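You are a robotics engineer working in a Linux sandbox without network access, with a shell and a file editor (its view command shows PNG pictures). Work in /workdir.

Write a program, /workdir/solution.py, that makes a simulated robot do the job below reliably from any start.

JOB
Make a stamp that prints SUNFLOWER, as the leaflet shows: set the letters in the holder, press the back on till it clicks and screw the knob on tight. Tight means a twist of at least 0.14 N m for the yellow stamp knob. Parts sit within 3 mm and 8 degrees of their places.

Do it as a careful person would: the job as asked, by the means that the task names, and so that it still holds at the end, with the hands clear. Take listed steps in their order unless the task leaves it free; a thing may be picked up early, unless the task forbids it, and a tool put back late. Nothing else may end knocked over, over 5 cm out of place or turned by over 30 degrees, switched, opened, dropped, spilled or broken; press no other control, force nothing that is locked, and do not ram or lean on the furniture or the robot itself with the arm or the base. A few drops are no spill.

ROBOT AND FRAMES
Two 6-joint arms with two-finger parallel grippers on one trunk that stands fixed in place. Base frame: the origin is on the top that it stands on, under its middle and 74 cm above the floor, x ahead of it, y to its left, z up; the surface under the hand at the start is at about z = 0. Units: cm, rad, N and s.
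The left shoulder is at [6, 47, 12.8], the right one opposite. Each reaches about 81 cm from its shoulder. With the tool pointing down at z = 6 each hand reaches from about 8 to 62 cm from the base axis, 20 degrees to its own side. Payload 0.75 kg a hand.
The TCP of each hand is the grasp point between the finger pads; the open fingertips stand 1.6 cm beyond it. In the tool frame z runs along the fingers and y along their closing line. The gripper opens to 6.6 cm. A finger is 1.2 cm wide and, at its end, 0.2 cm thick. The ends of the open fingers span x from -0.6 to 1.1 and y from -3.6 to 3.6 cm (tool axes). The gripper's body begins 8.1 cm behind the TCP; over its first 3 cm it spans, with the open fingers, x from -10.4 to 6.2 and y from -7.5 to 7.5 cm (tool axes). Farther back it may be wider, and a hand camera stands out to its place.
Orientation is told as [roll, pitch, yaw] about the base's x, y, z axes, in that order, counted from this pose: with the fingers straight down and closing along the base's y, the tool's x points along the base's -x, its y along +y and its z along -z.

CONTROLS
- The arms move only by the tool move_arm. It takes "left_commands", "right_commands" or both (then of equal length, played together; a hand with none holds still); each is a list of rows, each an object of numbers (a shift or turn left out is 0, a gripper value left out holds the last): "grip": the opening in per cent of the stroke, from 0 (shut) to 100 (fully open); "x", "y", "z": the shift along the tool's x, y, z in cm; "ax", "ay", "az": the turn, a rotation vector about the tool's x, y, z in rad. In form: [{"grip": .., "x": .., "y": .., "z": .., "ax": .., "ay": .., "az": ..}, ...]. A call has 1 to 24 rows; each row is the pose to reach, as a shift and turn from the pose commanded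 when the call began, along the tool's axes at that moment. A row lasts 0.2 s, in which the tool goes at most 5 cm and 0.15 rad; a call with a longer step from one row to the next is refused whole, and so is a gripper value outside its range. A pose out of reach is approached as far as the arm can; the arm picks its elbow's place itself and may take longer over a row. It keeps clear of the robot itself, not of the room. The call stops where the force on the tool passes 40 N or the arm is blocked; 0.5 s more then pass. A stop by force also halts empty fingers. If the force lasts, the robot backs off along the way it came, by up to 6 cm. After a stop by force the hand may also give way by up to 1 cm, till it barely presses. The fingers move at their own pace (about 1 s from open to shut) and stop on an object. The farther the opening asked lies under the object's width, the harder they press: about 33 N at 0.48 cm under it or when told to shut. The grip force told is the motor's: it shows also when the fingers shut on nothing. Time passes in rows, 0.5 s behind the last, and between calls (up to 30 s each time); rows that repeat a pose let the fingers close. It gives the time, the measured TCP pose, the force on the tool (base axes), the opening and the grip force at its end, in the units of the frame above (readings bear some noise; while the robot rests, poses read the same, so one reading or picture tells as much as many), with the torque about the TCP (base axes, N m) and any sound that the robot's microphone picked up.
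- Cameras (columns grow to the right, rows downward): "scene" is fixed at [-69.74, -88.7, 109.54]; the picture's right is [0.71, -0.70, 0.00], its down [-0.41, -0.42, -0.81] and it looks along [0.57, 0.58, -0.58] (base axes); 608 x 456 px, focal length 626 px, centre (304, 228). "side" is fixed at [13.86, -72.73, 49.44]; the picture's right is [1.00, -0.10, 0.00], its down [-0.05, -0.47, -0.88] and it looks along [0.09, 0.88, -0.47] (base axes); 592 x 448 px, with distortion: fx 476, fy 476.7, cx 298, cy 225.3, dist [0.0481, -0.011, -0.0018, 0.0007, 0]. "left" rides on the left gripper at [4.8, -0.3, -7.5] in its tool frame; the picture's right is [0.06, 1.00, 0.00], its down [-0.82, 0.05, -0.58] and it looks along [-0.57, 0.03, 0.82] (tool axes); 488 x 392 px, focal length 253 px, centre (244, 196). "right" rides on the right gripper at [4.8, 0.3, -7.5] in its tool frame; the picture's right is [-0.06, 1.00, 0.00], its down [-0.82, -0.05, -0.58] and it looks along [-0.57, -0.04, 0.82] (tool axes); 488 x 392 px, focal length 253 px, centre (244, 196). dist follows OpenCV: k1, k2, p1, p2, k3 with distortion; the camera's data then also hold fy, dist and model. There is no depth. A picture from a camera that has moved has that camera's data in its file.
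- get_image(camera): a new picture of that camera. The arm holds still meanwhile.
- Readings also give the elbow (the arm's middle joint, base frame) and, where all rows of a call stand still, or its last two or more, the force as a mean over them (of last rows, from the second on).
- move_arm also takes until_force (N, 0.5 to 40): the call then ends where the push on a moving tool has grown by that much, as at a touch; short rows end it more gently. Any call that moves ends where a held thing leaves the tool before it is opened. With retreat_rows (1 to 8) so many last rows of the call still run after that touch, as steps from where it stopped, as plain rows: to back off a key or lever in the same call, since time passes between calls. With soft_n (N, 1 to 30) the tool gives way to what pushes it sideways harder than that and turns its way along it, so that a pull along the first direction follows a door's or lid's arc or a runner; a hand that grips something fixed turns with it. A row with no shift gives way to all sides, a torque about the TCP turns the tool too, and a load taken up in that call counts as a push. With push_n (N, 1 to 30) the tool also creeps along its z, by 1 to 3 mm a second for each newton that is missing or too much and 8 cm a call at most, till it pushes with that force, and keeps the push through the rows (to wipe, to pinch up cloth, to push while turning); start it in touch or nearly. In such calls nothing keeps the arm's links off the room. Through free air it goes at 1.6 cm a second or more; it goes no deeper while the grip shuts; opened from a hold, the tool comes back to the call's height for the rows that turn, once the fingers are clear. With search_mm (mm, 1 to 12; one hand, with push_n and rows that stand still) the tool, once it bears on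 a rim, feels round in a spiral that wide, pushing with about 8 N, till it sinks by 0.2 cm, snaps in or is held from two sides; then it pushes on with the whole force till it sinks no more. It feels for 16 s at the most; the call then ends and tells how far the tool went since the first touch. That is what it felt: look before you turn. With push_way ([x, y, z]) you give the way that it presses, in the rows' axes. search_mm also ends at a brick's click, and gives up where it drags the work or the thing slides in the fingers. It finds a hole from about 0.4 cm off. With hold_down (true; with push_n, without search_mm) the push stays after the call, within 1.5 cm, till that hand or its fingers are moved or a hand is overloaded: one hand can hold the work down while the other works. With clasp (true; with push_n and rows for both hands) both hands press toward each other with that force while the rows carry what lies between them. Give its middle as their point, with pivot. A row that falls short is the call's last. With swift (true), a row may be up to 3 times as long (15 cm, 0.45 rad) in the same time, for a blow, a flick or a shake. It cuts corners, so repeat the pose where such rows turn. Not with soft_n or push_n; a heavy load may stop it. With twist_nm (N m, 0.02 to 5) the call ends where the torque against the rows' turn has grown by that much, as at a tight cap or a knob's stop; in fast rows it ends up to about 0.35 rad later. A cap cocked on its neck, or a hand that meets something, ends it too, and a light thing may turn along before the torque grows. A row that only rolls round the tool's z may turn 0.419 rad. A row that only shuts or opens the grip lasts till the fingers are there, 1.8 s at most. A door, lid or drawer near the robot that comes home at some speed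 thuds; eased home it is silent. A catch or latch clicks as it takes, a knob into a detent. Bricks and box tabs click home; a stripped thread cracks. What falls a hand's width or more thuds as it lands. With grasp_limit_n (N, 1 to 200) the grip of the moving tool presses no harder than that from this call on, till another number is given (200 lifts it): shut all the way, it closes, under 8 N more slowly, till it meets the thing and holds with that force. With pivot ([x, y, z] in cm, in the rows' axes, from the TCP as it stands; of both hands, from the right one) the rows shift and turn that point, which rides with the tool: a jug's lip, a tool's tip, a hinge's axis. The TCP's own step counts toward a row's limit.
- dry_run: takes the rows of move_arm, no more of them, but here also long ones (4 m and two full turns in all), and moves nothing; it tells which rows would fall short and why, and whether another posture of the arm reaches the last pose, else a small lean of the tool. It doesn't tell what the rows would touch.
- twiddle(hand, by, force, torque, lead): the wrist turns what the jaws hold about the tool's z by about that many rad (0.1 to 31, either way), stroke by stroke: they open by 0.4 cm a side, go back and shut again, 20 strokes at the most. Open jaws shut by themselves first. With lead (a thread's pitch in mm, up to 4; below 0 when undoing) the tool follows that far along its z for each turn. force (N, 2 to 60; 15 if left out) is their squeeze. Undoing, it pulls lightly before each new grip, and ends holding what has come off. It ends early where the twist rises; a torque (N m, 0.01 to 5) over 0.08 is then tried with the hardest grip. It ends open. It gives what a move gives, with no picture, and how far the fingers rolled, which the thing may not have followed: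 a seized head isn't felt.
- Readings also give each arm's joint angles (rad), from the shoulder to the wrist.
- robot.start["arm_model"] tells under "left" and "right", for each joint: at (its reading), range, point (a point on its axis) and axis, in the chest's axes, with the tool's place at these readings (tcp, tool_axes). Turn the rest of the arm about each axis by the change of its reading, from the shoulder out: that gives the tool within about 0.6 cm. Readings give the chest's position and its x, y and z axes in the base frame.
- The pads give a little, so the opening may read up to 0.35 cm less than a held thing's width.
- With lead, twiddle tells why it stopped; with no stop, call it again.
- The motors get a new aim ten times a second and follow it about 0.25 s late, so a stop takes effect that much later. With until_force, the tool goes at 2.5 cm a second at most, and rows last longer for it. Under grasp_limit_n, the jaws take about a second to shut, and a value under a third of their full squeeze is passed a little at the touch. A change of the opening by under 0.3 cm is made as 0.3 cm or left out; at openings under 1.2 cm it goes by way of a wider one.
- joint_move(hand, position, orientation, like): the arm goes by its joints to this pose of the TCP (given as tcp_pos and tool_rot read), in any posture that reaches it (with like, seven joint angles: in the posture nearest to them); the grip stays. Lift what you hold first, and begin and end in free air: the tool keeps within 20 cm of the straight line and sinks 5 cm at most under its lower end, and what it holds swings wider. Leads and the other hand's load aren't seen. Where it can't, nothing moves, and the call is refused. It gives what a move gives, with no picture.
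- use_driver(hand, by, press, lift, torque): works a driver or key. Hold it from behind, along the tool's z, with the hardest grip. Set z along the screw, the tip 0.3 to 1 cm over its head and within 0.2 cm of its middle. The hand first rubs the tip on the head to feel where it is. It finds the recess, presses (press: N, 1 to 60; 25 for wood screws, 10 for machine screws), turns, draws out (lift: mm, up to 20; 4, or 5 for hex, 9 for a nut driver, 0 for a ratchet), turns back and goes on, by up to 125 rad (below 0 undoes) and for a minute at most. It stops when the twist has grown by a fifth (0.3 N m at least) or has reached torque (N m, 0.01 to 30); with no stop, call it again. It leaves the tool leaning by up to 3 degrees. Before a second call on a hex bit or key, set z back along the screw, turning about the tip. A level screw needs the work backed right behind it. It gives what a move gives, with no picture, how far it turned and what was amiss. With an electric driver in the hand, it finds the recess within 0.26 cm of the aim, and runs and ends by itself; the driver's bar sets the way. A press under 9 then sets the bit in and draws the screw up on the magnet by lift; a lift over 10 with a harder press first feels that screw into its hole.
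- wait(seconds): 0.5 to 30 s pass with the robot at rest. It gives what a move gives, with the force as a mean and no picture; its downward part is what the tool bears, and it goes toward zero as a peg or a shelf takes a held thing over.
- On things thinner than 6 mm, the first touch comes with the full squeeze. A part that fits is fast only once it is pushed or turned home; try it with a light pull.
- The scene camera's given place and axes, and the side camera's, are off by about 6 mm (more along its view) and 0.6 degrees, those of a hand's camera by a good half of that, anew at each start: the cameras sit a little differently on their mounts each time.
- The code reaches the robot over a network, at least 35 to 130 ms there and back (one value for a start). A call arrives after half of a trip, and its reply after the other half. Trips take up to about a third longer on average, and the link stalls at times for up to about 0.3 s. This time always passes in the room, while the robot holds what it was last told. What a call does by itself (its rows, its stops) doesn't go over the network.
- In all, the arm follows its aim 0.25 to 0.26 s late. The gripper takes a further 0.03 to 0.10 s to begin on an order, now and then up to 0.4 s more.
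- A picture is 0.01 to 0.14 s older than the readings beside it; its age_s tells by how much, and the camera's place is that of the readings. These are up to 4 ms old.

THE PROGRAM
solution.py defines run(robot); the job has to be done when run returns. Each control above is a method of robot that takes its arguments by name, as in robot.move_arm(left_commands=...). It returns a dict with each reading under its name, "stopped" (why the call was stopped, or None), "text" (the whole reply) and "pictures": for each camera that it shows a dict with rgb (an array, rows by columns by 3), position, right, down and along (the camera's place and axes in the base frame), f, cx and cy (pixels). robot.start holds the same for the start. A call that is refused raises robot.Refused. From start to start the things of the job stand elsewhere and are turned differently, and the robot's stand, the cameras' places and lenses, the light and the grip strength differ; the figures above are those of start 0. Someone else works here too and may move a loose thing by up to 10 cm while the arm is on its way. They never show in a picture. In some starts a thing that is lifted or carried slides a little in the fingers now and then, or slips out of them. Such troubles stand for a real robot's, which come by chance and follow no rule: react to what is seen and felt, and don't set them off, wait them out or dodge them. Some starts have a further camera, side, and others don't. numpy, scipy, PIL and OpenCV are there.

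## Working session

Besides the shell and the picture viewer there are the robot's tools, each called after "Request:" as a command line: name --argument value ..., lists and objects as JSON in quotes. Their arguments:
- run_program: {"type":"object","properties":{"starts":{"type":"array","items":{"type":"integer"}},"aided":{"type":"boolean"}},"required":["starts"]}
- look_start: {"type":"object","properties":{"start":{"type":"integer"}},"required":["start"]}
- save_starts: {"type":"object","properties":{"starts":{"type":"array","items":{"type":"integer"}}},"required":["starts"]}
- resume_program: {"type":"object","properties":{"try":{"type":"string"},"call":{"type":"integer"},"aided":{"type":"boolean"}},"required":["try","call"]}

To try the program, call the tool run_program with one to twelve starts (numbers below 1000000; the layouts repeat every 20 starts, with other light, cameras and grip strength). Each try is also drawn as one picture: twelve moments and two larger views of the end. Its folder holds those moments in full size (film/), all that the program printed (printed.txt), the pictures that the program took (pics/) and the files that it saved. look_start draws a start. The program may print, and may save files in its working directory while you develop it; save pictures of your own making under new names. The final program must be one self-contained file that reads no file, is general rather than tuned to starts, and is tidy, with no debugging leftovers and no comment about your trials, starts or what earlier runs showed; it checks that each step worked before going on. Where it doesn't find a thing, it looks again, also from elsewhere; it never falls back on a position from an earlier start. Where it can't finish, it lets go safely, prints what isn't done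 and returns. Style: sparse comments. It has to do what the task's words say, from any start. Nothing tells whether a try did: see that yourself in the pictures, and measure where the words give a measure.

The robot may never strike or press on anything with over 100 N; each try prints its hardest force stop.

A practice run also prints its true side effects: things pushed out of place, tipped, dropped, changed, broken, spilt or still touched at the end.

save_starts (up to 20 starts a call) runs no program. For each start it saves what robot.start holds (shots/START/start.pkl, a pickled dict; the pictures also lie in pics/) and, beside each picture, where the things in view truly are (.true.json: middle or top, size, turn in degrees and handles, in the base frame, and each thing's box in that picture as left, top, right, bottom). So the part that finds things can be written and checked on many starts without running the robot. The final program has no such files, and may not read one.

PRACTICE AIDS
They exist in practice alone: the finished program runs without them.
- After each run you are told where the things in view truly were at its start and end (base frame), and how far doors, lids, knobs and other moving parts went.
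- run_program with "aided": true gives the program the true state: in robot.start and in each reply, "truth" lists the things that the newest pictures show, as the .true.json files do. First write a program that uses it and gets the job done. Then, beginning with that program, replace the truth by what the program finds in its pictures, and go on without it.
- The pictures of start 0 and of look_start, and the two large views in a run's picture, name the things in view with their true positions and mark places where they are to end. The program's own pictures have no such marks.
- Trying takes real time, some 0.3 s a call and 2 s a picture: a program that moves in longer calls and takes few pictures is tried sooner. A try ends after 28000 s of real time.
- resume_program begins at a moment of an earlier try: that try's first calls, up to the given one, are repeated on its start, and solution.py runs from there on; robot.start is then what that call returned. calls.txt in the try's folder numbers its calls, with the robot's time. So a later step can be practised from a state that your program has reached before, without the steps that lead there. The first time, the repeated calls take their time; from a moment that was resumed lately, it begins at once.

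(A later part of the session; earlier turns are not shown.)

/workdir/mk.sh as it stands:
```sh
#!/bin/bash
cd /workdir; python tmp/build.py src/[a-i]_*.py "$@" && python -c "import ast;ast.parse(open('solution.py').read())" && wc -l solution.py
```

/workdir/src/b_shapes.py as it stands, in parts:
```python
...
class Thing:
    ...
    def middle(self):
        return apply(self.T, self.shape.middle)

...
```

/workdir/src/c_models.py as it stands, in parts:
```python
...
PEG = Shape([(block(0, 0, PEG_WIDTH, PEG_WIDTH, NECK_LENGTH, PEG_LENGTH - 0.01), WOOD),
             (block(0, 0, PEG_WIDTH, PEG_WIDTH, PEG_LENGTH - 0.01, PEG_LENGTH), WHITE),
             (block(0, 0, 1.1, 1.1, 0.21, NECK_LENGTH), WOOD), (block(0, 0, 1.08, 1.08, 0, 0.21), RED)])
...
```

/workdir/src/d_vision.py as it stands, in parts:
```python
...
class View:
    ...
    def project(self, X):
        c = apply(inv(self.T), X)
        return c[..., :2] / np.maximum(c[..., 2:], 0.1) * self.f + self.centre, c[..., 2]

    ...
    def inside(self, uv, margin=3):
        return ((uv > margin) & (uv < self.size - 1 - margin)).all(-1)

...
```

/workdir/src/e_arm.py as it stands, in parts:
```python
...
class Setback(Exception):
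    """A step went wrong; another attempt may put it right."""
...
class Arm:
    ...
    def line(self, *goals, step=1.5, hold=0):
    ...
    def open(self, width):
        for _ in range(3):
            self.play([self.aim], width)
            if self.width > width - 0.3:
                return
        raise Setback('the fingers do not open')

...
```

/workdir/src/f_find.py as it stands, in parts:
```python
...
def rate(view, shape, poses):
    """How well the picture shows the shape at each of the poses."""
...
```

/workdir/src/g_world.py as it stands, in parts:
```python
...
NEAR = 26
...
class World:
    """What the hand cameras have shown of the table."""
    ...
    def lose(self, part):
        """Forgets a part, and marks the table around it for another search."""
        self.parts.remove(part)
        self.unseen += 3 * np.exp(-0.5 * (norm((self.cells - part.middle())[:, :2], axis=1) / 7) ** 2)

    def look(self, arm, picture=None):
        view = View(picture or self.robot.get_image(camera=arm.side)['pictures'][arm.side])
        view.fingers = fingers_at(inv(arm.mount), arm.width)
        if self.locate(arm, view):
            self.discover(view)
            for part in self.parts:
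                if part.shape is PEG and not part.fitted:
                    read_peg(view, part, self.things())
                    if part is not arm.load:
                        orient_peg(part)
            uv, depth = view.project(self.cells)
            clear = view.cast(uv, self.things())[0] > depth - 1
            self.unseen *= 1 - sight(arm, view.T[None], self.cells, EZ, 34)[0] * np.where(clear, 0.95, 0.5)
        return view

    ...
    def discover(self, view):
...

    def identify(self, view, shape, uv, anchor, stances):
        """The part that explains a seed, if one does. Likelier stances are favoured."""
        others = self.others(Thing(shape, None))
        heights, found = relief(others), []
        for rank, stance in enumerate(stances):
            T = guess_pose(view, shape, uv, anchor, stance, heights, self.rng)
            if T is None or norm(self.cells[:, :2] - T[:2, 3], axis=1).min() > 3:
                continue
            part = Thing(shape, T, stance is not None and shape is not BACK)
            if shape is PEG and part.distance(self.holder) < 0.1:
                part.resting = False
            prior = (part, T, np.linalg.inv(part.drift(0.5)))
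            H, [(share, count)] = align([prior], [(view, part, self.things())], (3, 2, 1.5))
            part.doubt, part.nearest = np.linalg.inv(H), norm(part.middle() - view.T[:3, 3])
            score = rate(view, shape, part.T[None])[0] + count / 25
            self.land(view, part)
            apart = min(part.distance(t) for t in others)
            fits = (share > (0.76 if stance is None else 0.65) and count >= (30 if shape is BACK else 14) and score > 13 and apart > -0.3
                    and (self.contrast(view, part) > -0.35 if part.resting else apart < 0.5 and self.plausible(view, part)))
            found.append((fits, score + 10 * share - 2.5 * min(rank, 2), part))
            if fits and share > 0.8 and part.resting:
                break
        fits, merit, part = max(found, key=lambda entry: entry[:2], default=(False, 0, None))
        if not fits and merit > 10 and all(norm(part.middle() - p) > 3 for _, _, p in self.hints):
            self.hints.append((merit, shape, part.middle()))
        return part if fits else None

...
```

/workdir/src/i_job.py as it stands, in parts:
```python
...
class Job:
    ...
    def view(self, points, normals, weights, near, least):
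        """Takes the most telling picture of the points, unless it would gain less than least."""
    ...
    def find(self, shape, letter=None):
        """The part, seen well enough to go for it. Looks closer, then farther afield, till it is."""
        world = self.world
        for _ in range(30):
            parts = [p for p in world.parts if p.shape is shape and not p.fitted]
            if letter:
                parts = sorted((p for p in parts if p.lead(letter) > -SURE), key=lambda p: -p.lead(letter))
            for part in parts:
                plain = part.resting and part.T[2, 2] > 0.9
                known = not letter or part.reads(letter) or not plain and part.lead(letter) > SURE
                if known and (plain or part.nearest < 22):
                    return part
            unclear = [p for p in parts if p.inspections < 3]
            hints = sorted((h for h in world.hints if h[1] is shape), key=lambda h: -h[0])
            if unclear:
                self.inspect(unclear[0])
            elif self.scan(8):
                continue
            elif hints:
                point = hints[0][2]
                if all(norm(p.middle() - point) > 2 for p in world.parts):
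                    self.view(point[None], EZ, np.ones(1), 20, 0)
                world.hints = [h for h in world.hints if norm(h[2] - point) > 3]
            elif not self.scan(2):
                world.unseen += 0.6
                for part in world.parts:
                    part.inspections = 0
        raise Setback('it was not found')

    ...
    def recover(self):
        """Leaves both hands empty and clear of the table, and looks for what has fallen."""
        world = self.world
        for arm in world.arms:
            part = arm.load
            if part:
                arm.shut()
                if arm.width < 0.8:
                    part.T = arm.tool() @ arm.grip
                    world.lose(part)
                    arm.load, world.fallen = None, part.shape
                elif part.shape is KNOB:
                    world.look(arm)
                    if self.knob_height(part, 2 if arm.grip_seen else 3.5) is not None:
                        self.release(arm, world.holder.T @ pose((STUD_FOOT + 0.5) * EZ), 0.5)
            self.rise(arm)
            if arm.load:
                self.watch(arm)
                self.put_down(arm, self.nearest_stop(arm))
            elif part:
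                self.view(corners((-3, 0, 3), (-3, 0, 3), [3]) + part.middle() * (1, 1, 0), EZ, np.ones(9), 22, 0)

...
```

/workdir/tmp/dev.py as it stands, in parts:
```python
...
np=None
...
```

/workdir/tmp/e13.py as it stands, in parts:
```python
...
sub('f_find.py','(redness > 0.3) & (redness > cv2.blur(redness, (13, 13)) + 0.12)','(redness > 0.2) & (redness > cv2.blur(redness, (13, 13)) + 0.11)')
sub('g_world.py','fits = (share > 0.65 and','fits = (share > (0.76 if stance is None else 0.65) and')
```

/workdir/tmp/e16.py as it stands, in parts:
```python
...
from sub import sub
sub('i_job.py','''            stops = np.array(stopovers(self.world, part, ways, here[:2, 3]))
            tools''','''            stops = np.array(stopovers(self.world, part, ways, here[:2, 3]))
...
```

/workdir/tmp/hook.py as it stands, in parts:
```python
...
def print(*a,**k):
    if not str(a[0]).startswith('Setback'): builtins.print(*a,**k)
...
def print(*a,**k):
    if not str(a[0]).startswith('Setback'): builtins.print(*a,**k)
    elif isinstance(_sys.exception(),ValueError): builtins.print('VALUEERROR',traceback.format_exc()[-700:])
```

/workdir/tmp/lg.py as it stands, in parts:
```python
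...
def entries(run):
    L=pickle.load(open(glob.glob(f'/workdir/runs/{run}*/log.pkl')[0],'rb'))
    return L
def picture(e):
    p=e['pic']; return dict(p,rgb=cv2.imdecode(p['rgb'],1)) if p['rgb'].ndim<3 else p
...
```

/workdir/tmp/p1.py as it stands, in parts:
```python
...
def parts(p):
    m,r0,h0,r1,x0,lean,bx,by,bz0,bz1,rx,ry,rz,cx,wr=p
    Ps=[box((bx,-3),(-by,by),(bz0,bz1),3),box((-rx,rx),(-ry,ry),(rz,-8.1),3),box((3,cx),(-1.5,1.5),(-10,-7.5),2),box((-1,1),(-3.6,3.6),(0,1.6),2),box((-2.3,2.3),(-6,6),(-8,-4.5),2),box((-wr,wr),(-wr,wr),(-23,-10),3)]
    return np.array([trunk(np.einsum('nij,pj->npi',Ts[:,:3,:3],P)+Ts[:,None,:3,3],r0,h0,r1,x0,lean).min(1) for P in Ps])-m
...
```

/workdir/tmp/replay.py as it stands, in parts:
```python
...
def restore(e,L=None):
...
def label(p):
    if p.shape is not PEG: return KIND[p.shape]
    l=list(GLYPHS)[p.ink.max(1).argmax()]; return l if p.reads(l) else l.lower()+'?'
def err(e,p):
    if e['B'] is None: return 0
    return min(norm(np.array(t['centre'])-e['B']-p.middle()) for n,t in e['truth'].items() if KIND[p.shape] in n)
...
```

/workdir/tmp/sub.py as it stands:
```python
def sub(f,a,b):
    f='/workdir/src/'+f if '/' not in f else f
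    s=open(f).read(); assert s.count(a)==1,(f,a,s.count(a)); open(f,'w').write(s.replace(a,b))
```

View /workdir/tmp/a.png

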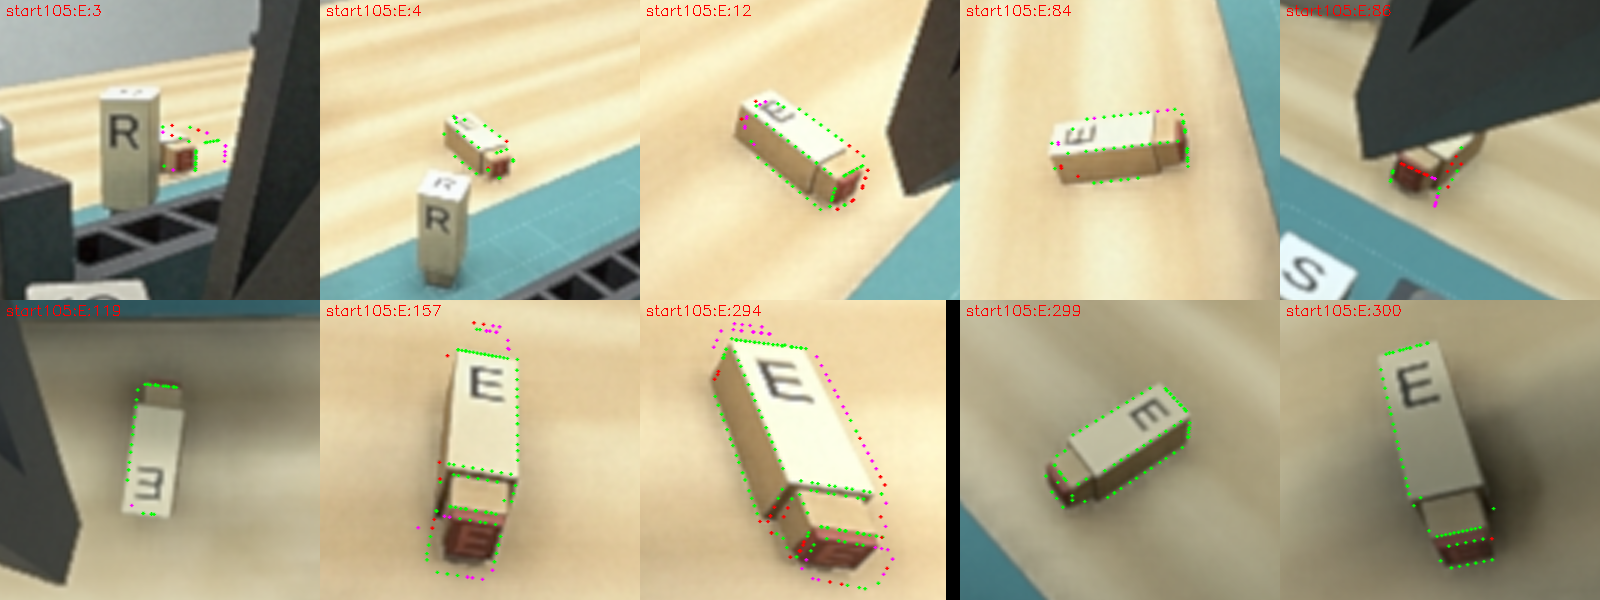

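```bash
cd /workdir; sed -n 1,250p src/d_vision.py
```

```text
# ------------------------------------------------------------------ vision

GAMMA = 2.4
MAT_HUE = np.array([-0.54, 0, 0.03], np.float32)


def ramp(v, low, high):
    return np.clip((v - low) / (high - low), 0, 1)


def sample(image, uv):
    points = uv.reshape(-1, 2).astype(np.float32)
    padded = np.zeros((len(points) // 1024 + 1, 1024, 2), np.float32)
    padded.reshape(-1, 2)[:len(points)] = points
    out = cv2.remap(image, padded, None, cv2.INTER_LINEAR, borderMode=cv2.BORDER_REPLICATE)
    return out.reshape((-1,) + image.shape[2:])[:len(points)].reshape(uv.shape[:-1] + image.shape[2:])


def morph(mask, step, size):
    return cv2.morphologyEx(np.uint8(mask), step, np.ones((size, size))) > 0


class View:
    """A picture, its camera's pose T and, per pixel, how well the colour suits each stuff."""

    def __init__(self, picture):
        axes = np.c_[picture['right'], picture['down'], picture['along']]
        self.told = pose(picture['position'], Rotation.from_matrix(axes).as_matrix())
        self.T = self.told
        self.f, self.centre = picture['f'], np.array([picture['cx'], picture['cy']]) - 0.5
        self.size = np.array(picture['rgb'].shape[1::-1])
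        self.light = cv2.GaussianBlur(picture['rgb'].astype(np.float32) ** GAMMA, (0, 0), 0.6)
        self.rgb = self.light ** (1 / GAMMA)
        self.fingers = []
        colour = np.log(self.rgb + 8)
        teal = colour[::3, ::3][colour[::3, ::3, 1] - colour[::3, ::3, 0] > 0.35]
        if len(teal) > 500:
            colour -= np.clip(np.median(teal - teal[:, 1:2], 0) - MAT_HUE, -0.07, 0.07) * 0.7
        self.colour = colour
        red, green, blue = colour.transpose(2, 0, 1)
        mat = ramp(green - red, 0.2, 0.42)
        warm = np.maximum(ramp(red - blue, 0.1, 0.3), 0.8 * ramp(red, 5.42, 5.54)) * ramp(red - green, -0.12, -0.02)
        grey = (1 - ramp(red - blue, 0.2, 0.4)) * (1 - mat)
        dark = np.maximum(grey * (1 - ramp(green, 4.8, 5.2)), 1 - ramp(green, 3.5, 4.0))
        white = grey * (0.4 + 0.6 * ramp(green, 4.3, 5.0))
        yellow = ramp(2 * green - blue - red, 0.25, 0.6) * (1 - mat)
        rubber = np.maximum(ramp(red - green, 0.3, 0.55), 0.7 * (1 - mat) * (1 - ramp(green, 3.8, 4.4)))
        brown = ramp(red - green, 0.02, 0.09) * (0.3 + 0.7 * ramp(red - green - 0.4 * (red - blue), -0.02, 0.02))
        brass = ((green - blue - 1.3 * (red - green) > 0.15) | (green > 5.45)) & (red - green > -0.05)
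        self.brass = morph(morph(brass, cv2.MORPH_OPEN, 3), cv2.MORPH_CLOSE, 3)
        self.halves = np.dstack([mat, warm, dark, white]), np.dstack([yellow, rubber, brown, np.full_like(mat, 0.7)])
        self.suits = np.dstack(self.halves)

    def suit(self, uv):
        return np.concatenate([sample(half, uv) for half in self.halves], -1)

    def project(self, X):
        c = apply(inv(self.T), X)
        return c[..., :2] / np.maximum(c[..., 2:], 0.1) * self.f + self.centre, c[..., 2]

    def rays(self, uv):
        d = (np.asarray(uv, float) - self.centre) / self.f
        return np.concatenate([d, np.ones(d.shape[:-1] + (1,))], -1) @ self.T[:3, :3].T

    def at_height(self, uv, z):
        d = self.rays(uv)
        return self.T[:3, 3] + d * (z - self.T[2, 3]) / np.minimum(d[..., 2:], -1e-3)

    def inside(self, uv, margin=3):
        return ((uv > margin) & (uv < self.size - 1 - margin)).all(-1)

    def hand(self):
        return [Thing(f.shape, self.T @ f.T) for f in self.fingers]

    def cast(self, uv, things):
        """What the pixels show: depth, index of the thing (-1 for none), stuff and normal."""
        rays = self.rays(uv)
        depth, which = np.full(len(uv), 1e3), np.full(len(uv), -1)
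        stuff, normal = np.full(len(uv), ANY), np.zeros((len(uv), 3))
        for i, thing in enumerate(things):
            R = thing.T[:3, :3]
            ray, d, solid, n = thing.shape.cast(apply(inv(thing.T), self.T[:3, 3]), rays @ R)
            near = d < depth[ray]
            ray = ray[near]
            depth[ray], which[ray] = d[near], i
            stuff[ray], normal[ray] = thing.shape.stuff[solid[near]], n[near] @ R.T
        return depth, which, stuff, normal


Edges = namedtuple('Edges', 'points across sides lit line')
Marks = namedtuple('Marks', 'points across uv weight')


def pick(rows, keep):
    return type(rows)(*(column[keep] for column in rows))


def visible_edges(view, thing, scene, spacing=5.0):
    """Points of the thing at which the picture should show an edge, and what lies on either side."""
    s = thing.shape
    X = apply(thing.T, s.points)
    uv, depth = view.project(X)
    eye = apply(inv(thing.T), view.T[:3, 3]) - s.points
    front1, front2 = (eye * s.n1).sum(1) > 0, (eye * s.n2).sum(1) > 0
    sharp = (s.n1 * s.n2).sum(1) < 0.7
    keep = np.nonzero((depth > 1) & view.inside(uv, 4)
                      & ((front1 != front2) | front1 & (sharp | (s.owner < 0))))[0]
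    run = view.project(X[keep] + s.steps[keep] @ thing.T[:3, :3].T)[0] - uv[keep]
    length = norm(run, axis=1)
    line = s.owner[keep] < 0
    count = np.cumsum(length / np.where(line, 2.5 * spacing, spacing)).astype(int)
    chosen = (np.diff(count, prepend=0) > 0) & (s.to_end[keep] * length / norm(s.steps[keep], axis=1) > 2)
    keep, line, across = keep[chosen], line[chosen], unit(run[chosen])[:, ::-1] * [1, -1]
    uv, depth = uv[keep], depth[keep]
    things = [thing] + [t for t in scene if t is not thing] + view.hand()
    probes = uv[:, None] + np.array([-2.5, -0.3, 0.3, 2.5])[:, None] * across[:, None]
    d, which, stuff, normal = (a.reshape((len(uv), 4) + a.shape[1:])
                               for a in view.cast(probes.reshape(-1, 2), things))
    slack = 0.05 + 0.012 * depth
    free = (d[:, 1:3].min(1) > depth - slack) & (d.min(1) > depth - 8 * slack)
    own = ((which[:, 1:3] == 0) & (abs(d[:, 1:3] - depth[:, None]) < slack[:, None])).any(1)
    bent = (normal[:, 1] * normal[:, 2]).sum(1) < 0.8
    change = stuff[:, 1] != stuff[:, 2]
    clean = (stuff[:, 0] == stuff[:, 1]) & (stuff[:, 2] == stuff[:, 3])
    clean |= (stuff[:, :3] == (WOOD, WOOD, RED)).all(1) | (stuff[:, 1:] == (RED, WOOD, WOOD)).all(1)
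    clean &= change | ((normal[:, ::2] * normal[:, 1::2]).sum(2).min(1) > 0.8)
    apart = abs(d[:, 1] - d[:, 2]) > 0.5
    ok = free & own & clean & np.where(line, (stuff == MAT).all(1), change | bent | apart)
    lit = np.where(change, 0, normal[:, 2, 2] - normal[:, 1, 2])
    return pick(Edges(s.points[keep], across, stuff[:, 1:3], lit, line), ok)


def find_marks(view, thing, edges, reach):
    """Searches the picture across each expected edge, up to reach pixels to either side."""
    uv = view.project(apply(thing.T, edges.points))[0]
    offsets = np.arange(-2 * np.ceil(reach) - 5, 2 * np.ceil(reach) + 6) / 2
    grid = uv[:, None] + offsets[:, None] * edges.across[:, None]
    side = edges.across[:, ::-1] * [1, -1] * np.where(edges.line, 2.4, 0.8)[:, None]
    linear = np.mean([sample(view.light, grid + k * side[:, None]) for k in range(-2, 3)], 0)
    profile = linear ** (1 / GAMMA)
    suits = view.suit(grid)
    suits[..., MAT + 1:] = np.maximum(suits[..., MAT + 1:], 0.25 * (1 - suits[..., MAT, None]))
    rows = np.arange(len(uv))
    rise = profile[:, 6:-2] - profile[:, 2:-6]
    light = profile.mean(2)
    ridge = 3 * (light[:, 4:-4] - np.maximum(light[:, 8:], light[:, :-8]) / 2
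                 - (light[:, 8:] + light[:, :-8]) / 4)
    strength = np.where(edges.line[:, None], ridge, norm(rise, axis=2))
    fit = (0.1 + suits[rows, :-8, edges.sides[:, 0]]) * (0.1 + suits[rows, 8:, edges.sides[:, 1]]) / 1.21
    fit *= np.where(edges.lit[:, None] * rise.sum(2) < -0.3 * norm(rise, axis=2), 0.35, 1)
    left, mid, right = strength[:, :-2], strength[:, 1:-1], strength[:, 2:]
    scale = np.where(edges.line, 8, 25)[:, None]
    quality = np.where((mid >= left) & (mid > right) & (mid > 4), fit[:, 1:-1] * mid / (abs(mid) + scale), 0)
    quality *= view.inside(grid[:, 5:-5], 2)
    best = (quality * np.exp(-0.5 * (offsets[5:-5] / reach) ** 2)).argmax(1)
    # Blur is symmetric in linear light only, so the exact place is taken there.
    step = np.einsum('nok,nk->no', linear[:, 4:] - linear[:, :-4], rise[rows, best + 1])
    peak = np.where(edges.line[:, None], np.pad(ridge, ((0, 0), (2, 2)), 'edge'), step)
    top = best + 2 + np.argmax([peak[rows, best + k] for k in (2, 3, 4)], 0)
    a, b, c = (peak[rows, top + k] for k in (-1, 0, 1))
    shift = offsets[2:-2][top] + 0.25 * np.clip((a - c) / np.minimum(a - 2 * b + c, -1e-6), -1, 1)
    return Marks(edges.points, edges.across, uv + shift[:, None] * edges.across, quality[rows, best])


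def misfit(view, thing, marks):
    """Pixel residuals of the marks and their derivatives by nudges of the camera and of the thing."""
    D = inv(view.T) @ thing.T
    c = apply(D, marks.points)
    xy = c[:, :2] / c[:, 2:]
    residual = ((xy * view.f + view.centre - marks.uv) * marks.across).sum(1)
    g = np.c_[marks.across, -(marks.across * xy).sum(1)] * view.f / c[:, 2:]
    h = g @ D[:3, :3]
    return residual, -np.c_[g, np.cross(c, g)], np.c_[h, np.cross(marks.points, h)]


def trust(residual, marks, width):
    return marks.weight * np.maximum(1 - (residual / width) ** 2, 0) ** 2


def sigmas(shift, angle):
    return np.diag(1 / np.r_[np.broadcast_to(shift, 3), np.broadcast_to(angle, 3) * DEG] ** 2)


PIXEL_SIGMA = 0.8


def align(movers, sightings, reaches):
    """Fits the poses of views and things to the edges in the pictures.

    movers: (view or thing, prior pose, prior information). sightings: (view, thing, scene).
    Returns the information on the movers and, per sighting, the share of edges found and their number.
    """
    slot = {id(m[0]): slice(6 * i, 6 * i + 6) for i, m in enumerate(movers)}
    for reach in reaches:
        found = []
        for view, thing, scene in sightings:
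            edges = visible_edges(view, thing, scene, 5.0 if thing.shape.radii.max() > 5 else 3.0)
            if reach > 6:
                edges = pick(edges, edges.sides[:, 0] != edges.sides[:, 1])
            found.append(find_marks(view, thing, edges, reach))
        for width in np.geomspace(1.5 * reach, max(1.2, 0.4 * reach), 5):
            H, b, shares = np.zeros((6 * len(movers),) * 2), np.zeros(6 * len(movers)), []
            for mover, prior, info in movers:
                s = slot[id(mover)]
                H[s, s] += info
                b[s] += info @ gap(mover.T, prior)
            for (view, thing, _), marks in zip(sightings, found):
                residual, *derivatives = misfit(view, thing, marks)
                J = np.zeros((len(residual), len(b)))
                for owner, derivative in zip((view, thing), derivatives):
                    if id(owner) in slot:
                        J[:, slot[id(owner)]] = derivative
                w = trust(residual, marks, width) / max(PIXEL_SIGMA, 0.25 * width) ** 2
                H += J.T * w @ J
                b -= J.T @ (w * residual)
                good = (marks.weight > 0.1) & (abs(residual) < 1)
                shares.append((good.sum() / max(len(good), 1), good.sum()))
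            step = np.linalg.solve(H, b)
            for mover, _, _ in movers:
                mover.T = nudge(mover.T, step[slot[id(mover)]])
    return H, np.array(shares)


def search_pose(view, board, covariance, rng):
    """Coarse camera pose: the one, drawn around view.T, at which the mat's outline and colour fit best."""
    x, y = np.meshgrid(np.arange(-40, 40, 0.5), np.arange(-60, 60, 0.5))
    eye = view.T[:3, 3]
    ray, _, solid, _ = board.shape.cast(eye, np.c_[x.ravel(), y.ravel(), np.full(x.size, MAT_TOP)] - eye)
    chart = np.zeros(x.size, np.float32)
    chart[ray] = board.shape.stuff[solid] == MAT
    uv = rng.uniform(0, view.size - 1, (3000, 2))
    uv = uv[view.cast(uv, view.hand())[1] < 0]
    seen = sample(view.suits[..., MAT].copy(), uv)
    weight = 1 - 0.6 * sample(view.suits[..., DARK].copy(), uv)
    local = view.rays(uv) @ view.T[:3, :3]
    mean, spread_, prior = np.zeros(6), covariance, np.linalg.inv(covariance)
    for blur in (3, 3, 2, 2, 1.5, 1.5, 1, 1, 1, 1):
        smooth = cv2.GaussianBlur(chart.reshape(x.shape), (0, 0), blur)
        draws = rng.multivariate_normal(mean, spread_, 500)
        poses = np.array([nudge(view.T, d) for d in draws])
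        rays = local @ poses[:, :3, :3].transpose(0, 2, 1)
        t = (MAT_TOP - poses[:, None, 2, 3:]) / np.minimum(rays[..., 2:], -1e-2)
        expected = sample(smooth, (poses[:, None, :2, 3] + rays[..., :2] * t + [40, 60]).clip(0, 300) * 2)
        cost = (expected - seen) ** 2 @ weight + 0.5 * np.einsum('ni,ij,nj->n', draws, prior, draws)
        best = draws[np.argsort(cost)[:40]]
        spread_ = 0.7 * np.cov(best.T) + 0.3 * spread_
        mean = best.mean(0)
    return nudge(view.T, mean)
```

```bash
cd /workdir; cat > tmp/e17.py <<'EOF'
import sys; sys.path.insert(0,'tmp')
from sub import sub
sub('d_vision.py','shares.append((good.sum() / max(len(good), 1), good.sum()))','shares.append((good.mean() if len(good) else 1, good.sum()))')
sub('g_world.py','''            self.discover(view)
            for part in self.parts:
''','''            for part in list(self.parts):
                if part.shape is PEG and part.T[2, 2] < 0.9 and part is not arm.load:
                    self.reconsider(view, part)
            self.discover(view)
            for part in self.parts:
''')
sub('g_world.py','''    def identify(self''','''    def reconsider(self, view, peg):
        """Fits a lying peg afresh, as one that was taken end for end is followed almost as well."""
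        uv, depth = view.project(peg.middle())
        if view.inside(uv) and 1 < depth < NEAR:
            self.parts.remove(peg)
            rival = self.identify(view, PEG, uv, (PEG.middle, (0.5, 0.5, 1)), (np.pi / 2, None)[:2 - peg.resting])
            other = rival and (rival.T[:3, 2] @ peg.T[:3, 2] < 0.9 or norm(rival.middle() - peg.middle()) > 0.5)
            better = other and np.diff(rate(view, PEG, np.array([peg.T, rival.T]))) > 3
            self.parts.append(rival if better else peg)

    def identify(self''')
sub('i_job.py','''                    arm.load, world.fallen = None, part.shape
''','''                    arm.load, world.fallen = None, part.shape
                    arm.open(1.3)
''')
EOF
python tmp/e17.py; ./mk.sh; cat tmp/lg.py | head -20; cat > tmp/rc.py <<'EOF'
# reconsider check: RUN [from to]
from replay import *
import replay as R
OUT=[]
_id=World.identify
def rec(self,view,peg):
    got=[]
    def idf(s,*a):
        r=_id(s,*a); got.append(r); return r
    World.identify=idf; _rec(self,view,peg); World.identify=_id
    if got:
        r=got[0]
        if r is None: OUT.append(f'{label(peg)}-')
        else:
            d=np.diff(rate(view,PEG,np.array([peg.T,r.T])))[0]; c=r.T[:3,2]@peg.T[:3,2]
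            OUT.append(f"{label(peg)}{'' if peg.resting else '~'}{'=' if c>.9 and norm(r.middle()-peg.middle())<.5 else 'x%.1f:'%c}{d:.0f}"+('' if peg in self.parts else f'SWAP{10*err(E,peg):.0f}>{10*err(E,r):.0f}'))
_rec=World.reconsider; World.reconsider=rec
World.discover=lambda s,v:None
for spec in sys.argv[1:]:
    run,*ab=spec.split(':'); L=entries(run); a,b=map(int,ab) if ab else (0,len(L)); line=[]
    for i in range(a,min(b,len(L))):
        E=L[i]; w,arm=restore(E)
        if not any(p.shape is PEG and p.T[2,2]<.9 and p is not arm.load and norm(p.middle()-E['T'][:3,3])<32 for p in w.parts): continue
        OUT.clear(); w.look(arm,picture(E))
        if OUT: line.append(f'{i}:'+','.join(OUT))
    print(spec,*line,flush=True)
EOF
time python tmp/rc.py 029_start105:0:200
```

```text
2096 solution.py
from dev import *
load(*sorted(glob.glob('/workdir/src/[a-i]_*.py')))
SHAPES={'peg':PEG,'back':BACK,'knob':KNOB,'holder':HOLDER,'stamp':STAMP,'board':BOARD}
def entries(run):
    L=pickle.load(open(glob.glob(f'/workdir/runs/{run}*/log.pkl')[0],'rb'))
    return L
def picture(e):
    p=e['pic']; return dict(p,rgb=cv2.imdecode(p['rgb'],1)) if p['rgb'].ndim<3 else p
def mkview(e):
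    v=View(picture(e)); v.T=e['T']; v.fingers=fingers_at(inv(e['mount']),e['w']); return v
def things(e): return [Thing(SHAPES[n],T) for n,T in e['things']]
def overlay(v,sc,show,S=2,gam=.75):
    im=cv2.resize((255*(v.rgb[...,::-1]/255)**gam).clip(0,255).astype(np.uint8),None,fx=S,fy=S,interpolation=cv2.INTER_CUBIC)
    for t in show:
        ed=visible_edges(v,t,sc,3. if t.shape.radius<8 else 5.)
        if not len(ed.points): continue
        m=find_marks(v,t,ed,2); r=misfit(v,t,m)[0]; uv=v.project(apply(t.T,ed.points))[0]
        for p,w,x in zip(uv,m.weight,r): cv2.circle(im,tuple(((p+.5)*S*8-4).astype(int)),9,(0,255,0) if w>.1 and abs(x)<1 else (0,0,255) if w>.1 else (255,0,255),-1,cv2.LINE_AA,3)
    return im
def grid(ims,cols,out='/workdir/tmp/a.png'):
029_start105:0:200 3:n?- 4:n?x-1.0:-3 5:n?- 6:N- 7:N=0 12:n?x-1.0:10SWAP2>1 13:N=1 14:N- 15:N=0 20:N=0 21:N=0 22:N=-0 26:N=0 27:N=-0 35:y?x-1.0:7SWAP7>1 36:y?x-1.0:10SWAP6>1 37:y?x-1.0:8SWAP5>1 38:y?x-1.0:11SWAP5>1 50:y?x-1.0:9SWAP5>1 51:y?x-1.0:8SWAP5>1 52:y?x-1.0:8SWAP4>1 53:y?x-1.0:8SWAP4>1 58:O=0 59:o?=-0 60:O=0 61:O=-0 76:y?x-1.0:9SWAP5>1 77:y?x-1.0:8SWAP5>1 78:y?x-1.0:6SWAP2>1 79:y?x-1.0:7SWAP7>1 84:y?x-1.0:3SWAP2>1 86:y?x-1.0:8SWAP0>1 88:y?x-1.0:2 89:y?x-1.0:12SWAP1>1 91:y?x-1.0:9SWAP4>1 93:y?- 94:y?- 95:y?x-1.0:8SWAP4>1 96:y?x-1.0:8SWAP4>1 101:y?x-1.0:6SWAP3>1 102:y?x-1.0:9SWAP3>1 110:y?x-1.0:6SWAP1>1 113:y?x-1.0:9SWAP1>1 119:y?x-1.0:6SWAP2>1 120:y?- 130:y?x-1.0:8SWAP3>1 140:y?x-1.0:14SWAP3>1 141:y?x-1.0:16SWAP4>1 142:y?x-1.0:10SWAP3>1 144:y?- 145:y?- 146:y?- 154:y?x-1.0:5SWAP3>1 155:y?x-1.0:4SWAP3>1 157:y?x-1.0:13SWAP10>1 159:y?x-1.0:7SWAP11>2,f?- 160:y?-,f?- 164:y?x-1.0:3SWAP3>1 165:y?- 166:y?x-1.0:6SWAP3>1 167:y?x-1.0:6SWAP2>2 169:y?x-1.0:5SWAP2>1 174:y?x-1.0:8SWAP2>1 180:y?x-1.0:6SWAP2>1 183:y?x-1.0:10SWAP2>1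 197:y?x-1.0:7SWAP3>1
real	0m48.288s
user	1m9.709s
sys	0m0.388s
```

```bash
cd /workdir; (python tmp/rc.py 029_start101:0:130 029_start103 029_start107 029_start109 > tmp/o1.txt &  python tmp/rc.py 029_start111 029_start112 029_start118 $(ls runs | grep ^025 | head -4) > tmp/o2.txt; wait); cat tmp/o1.txt tmp/o2.txt | tr ' ' '\n' | grep -c "="; cat tmp/o1.txt tmp/o2.txt | tr ' ' '\n' | grep "start\|x" | tr '\n' ' '
```

```text
162
029_start101:0:130 029_start103 029_start107 029_start109 029_start111 029_start112 029_start118 025_start41 025_start42 025_start45 87:e?x-1.0:0 025_start51 
```

```bash
cd /workdir; python - <<'EOF'
import sys; sys.path.insert(0,'tmp')
from sub import sub
sub('i_job.py','''        raise Setback('it was not found')''','''        for part in [p for p in world.parts if p.shape is shape and not p.fitted]:
            world.lose(part)
        raise Setback('it was not found')''')
EOF
./mk.sh tmp/hook.py
```

```text
2185 solution.py
```

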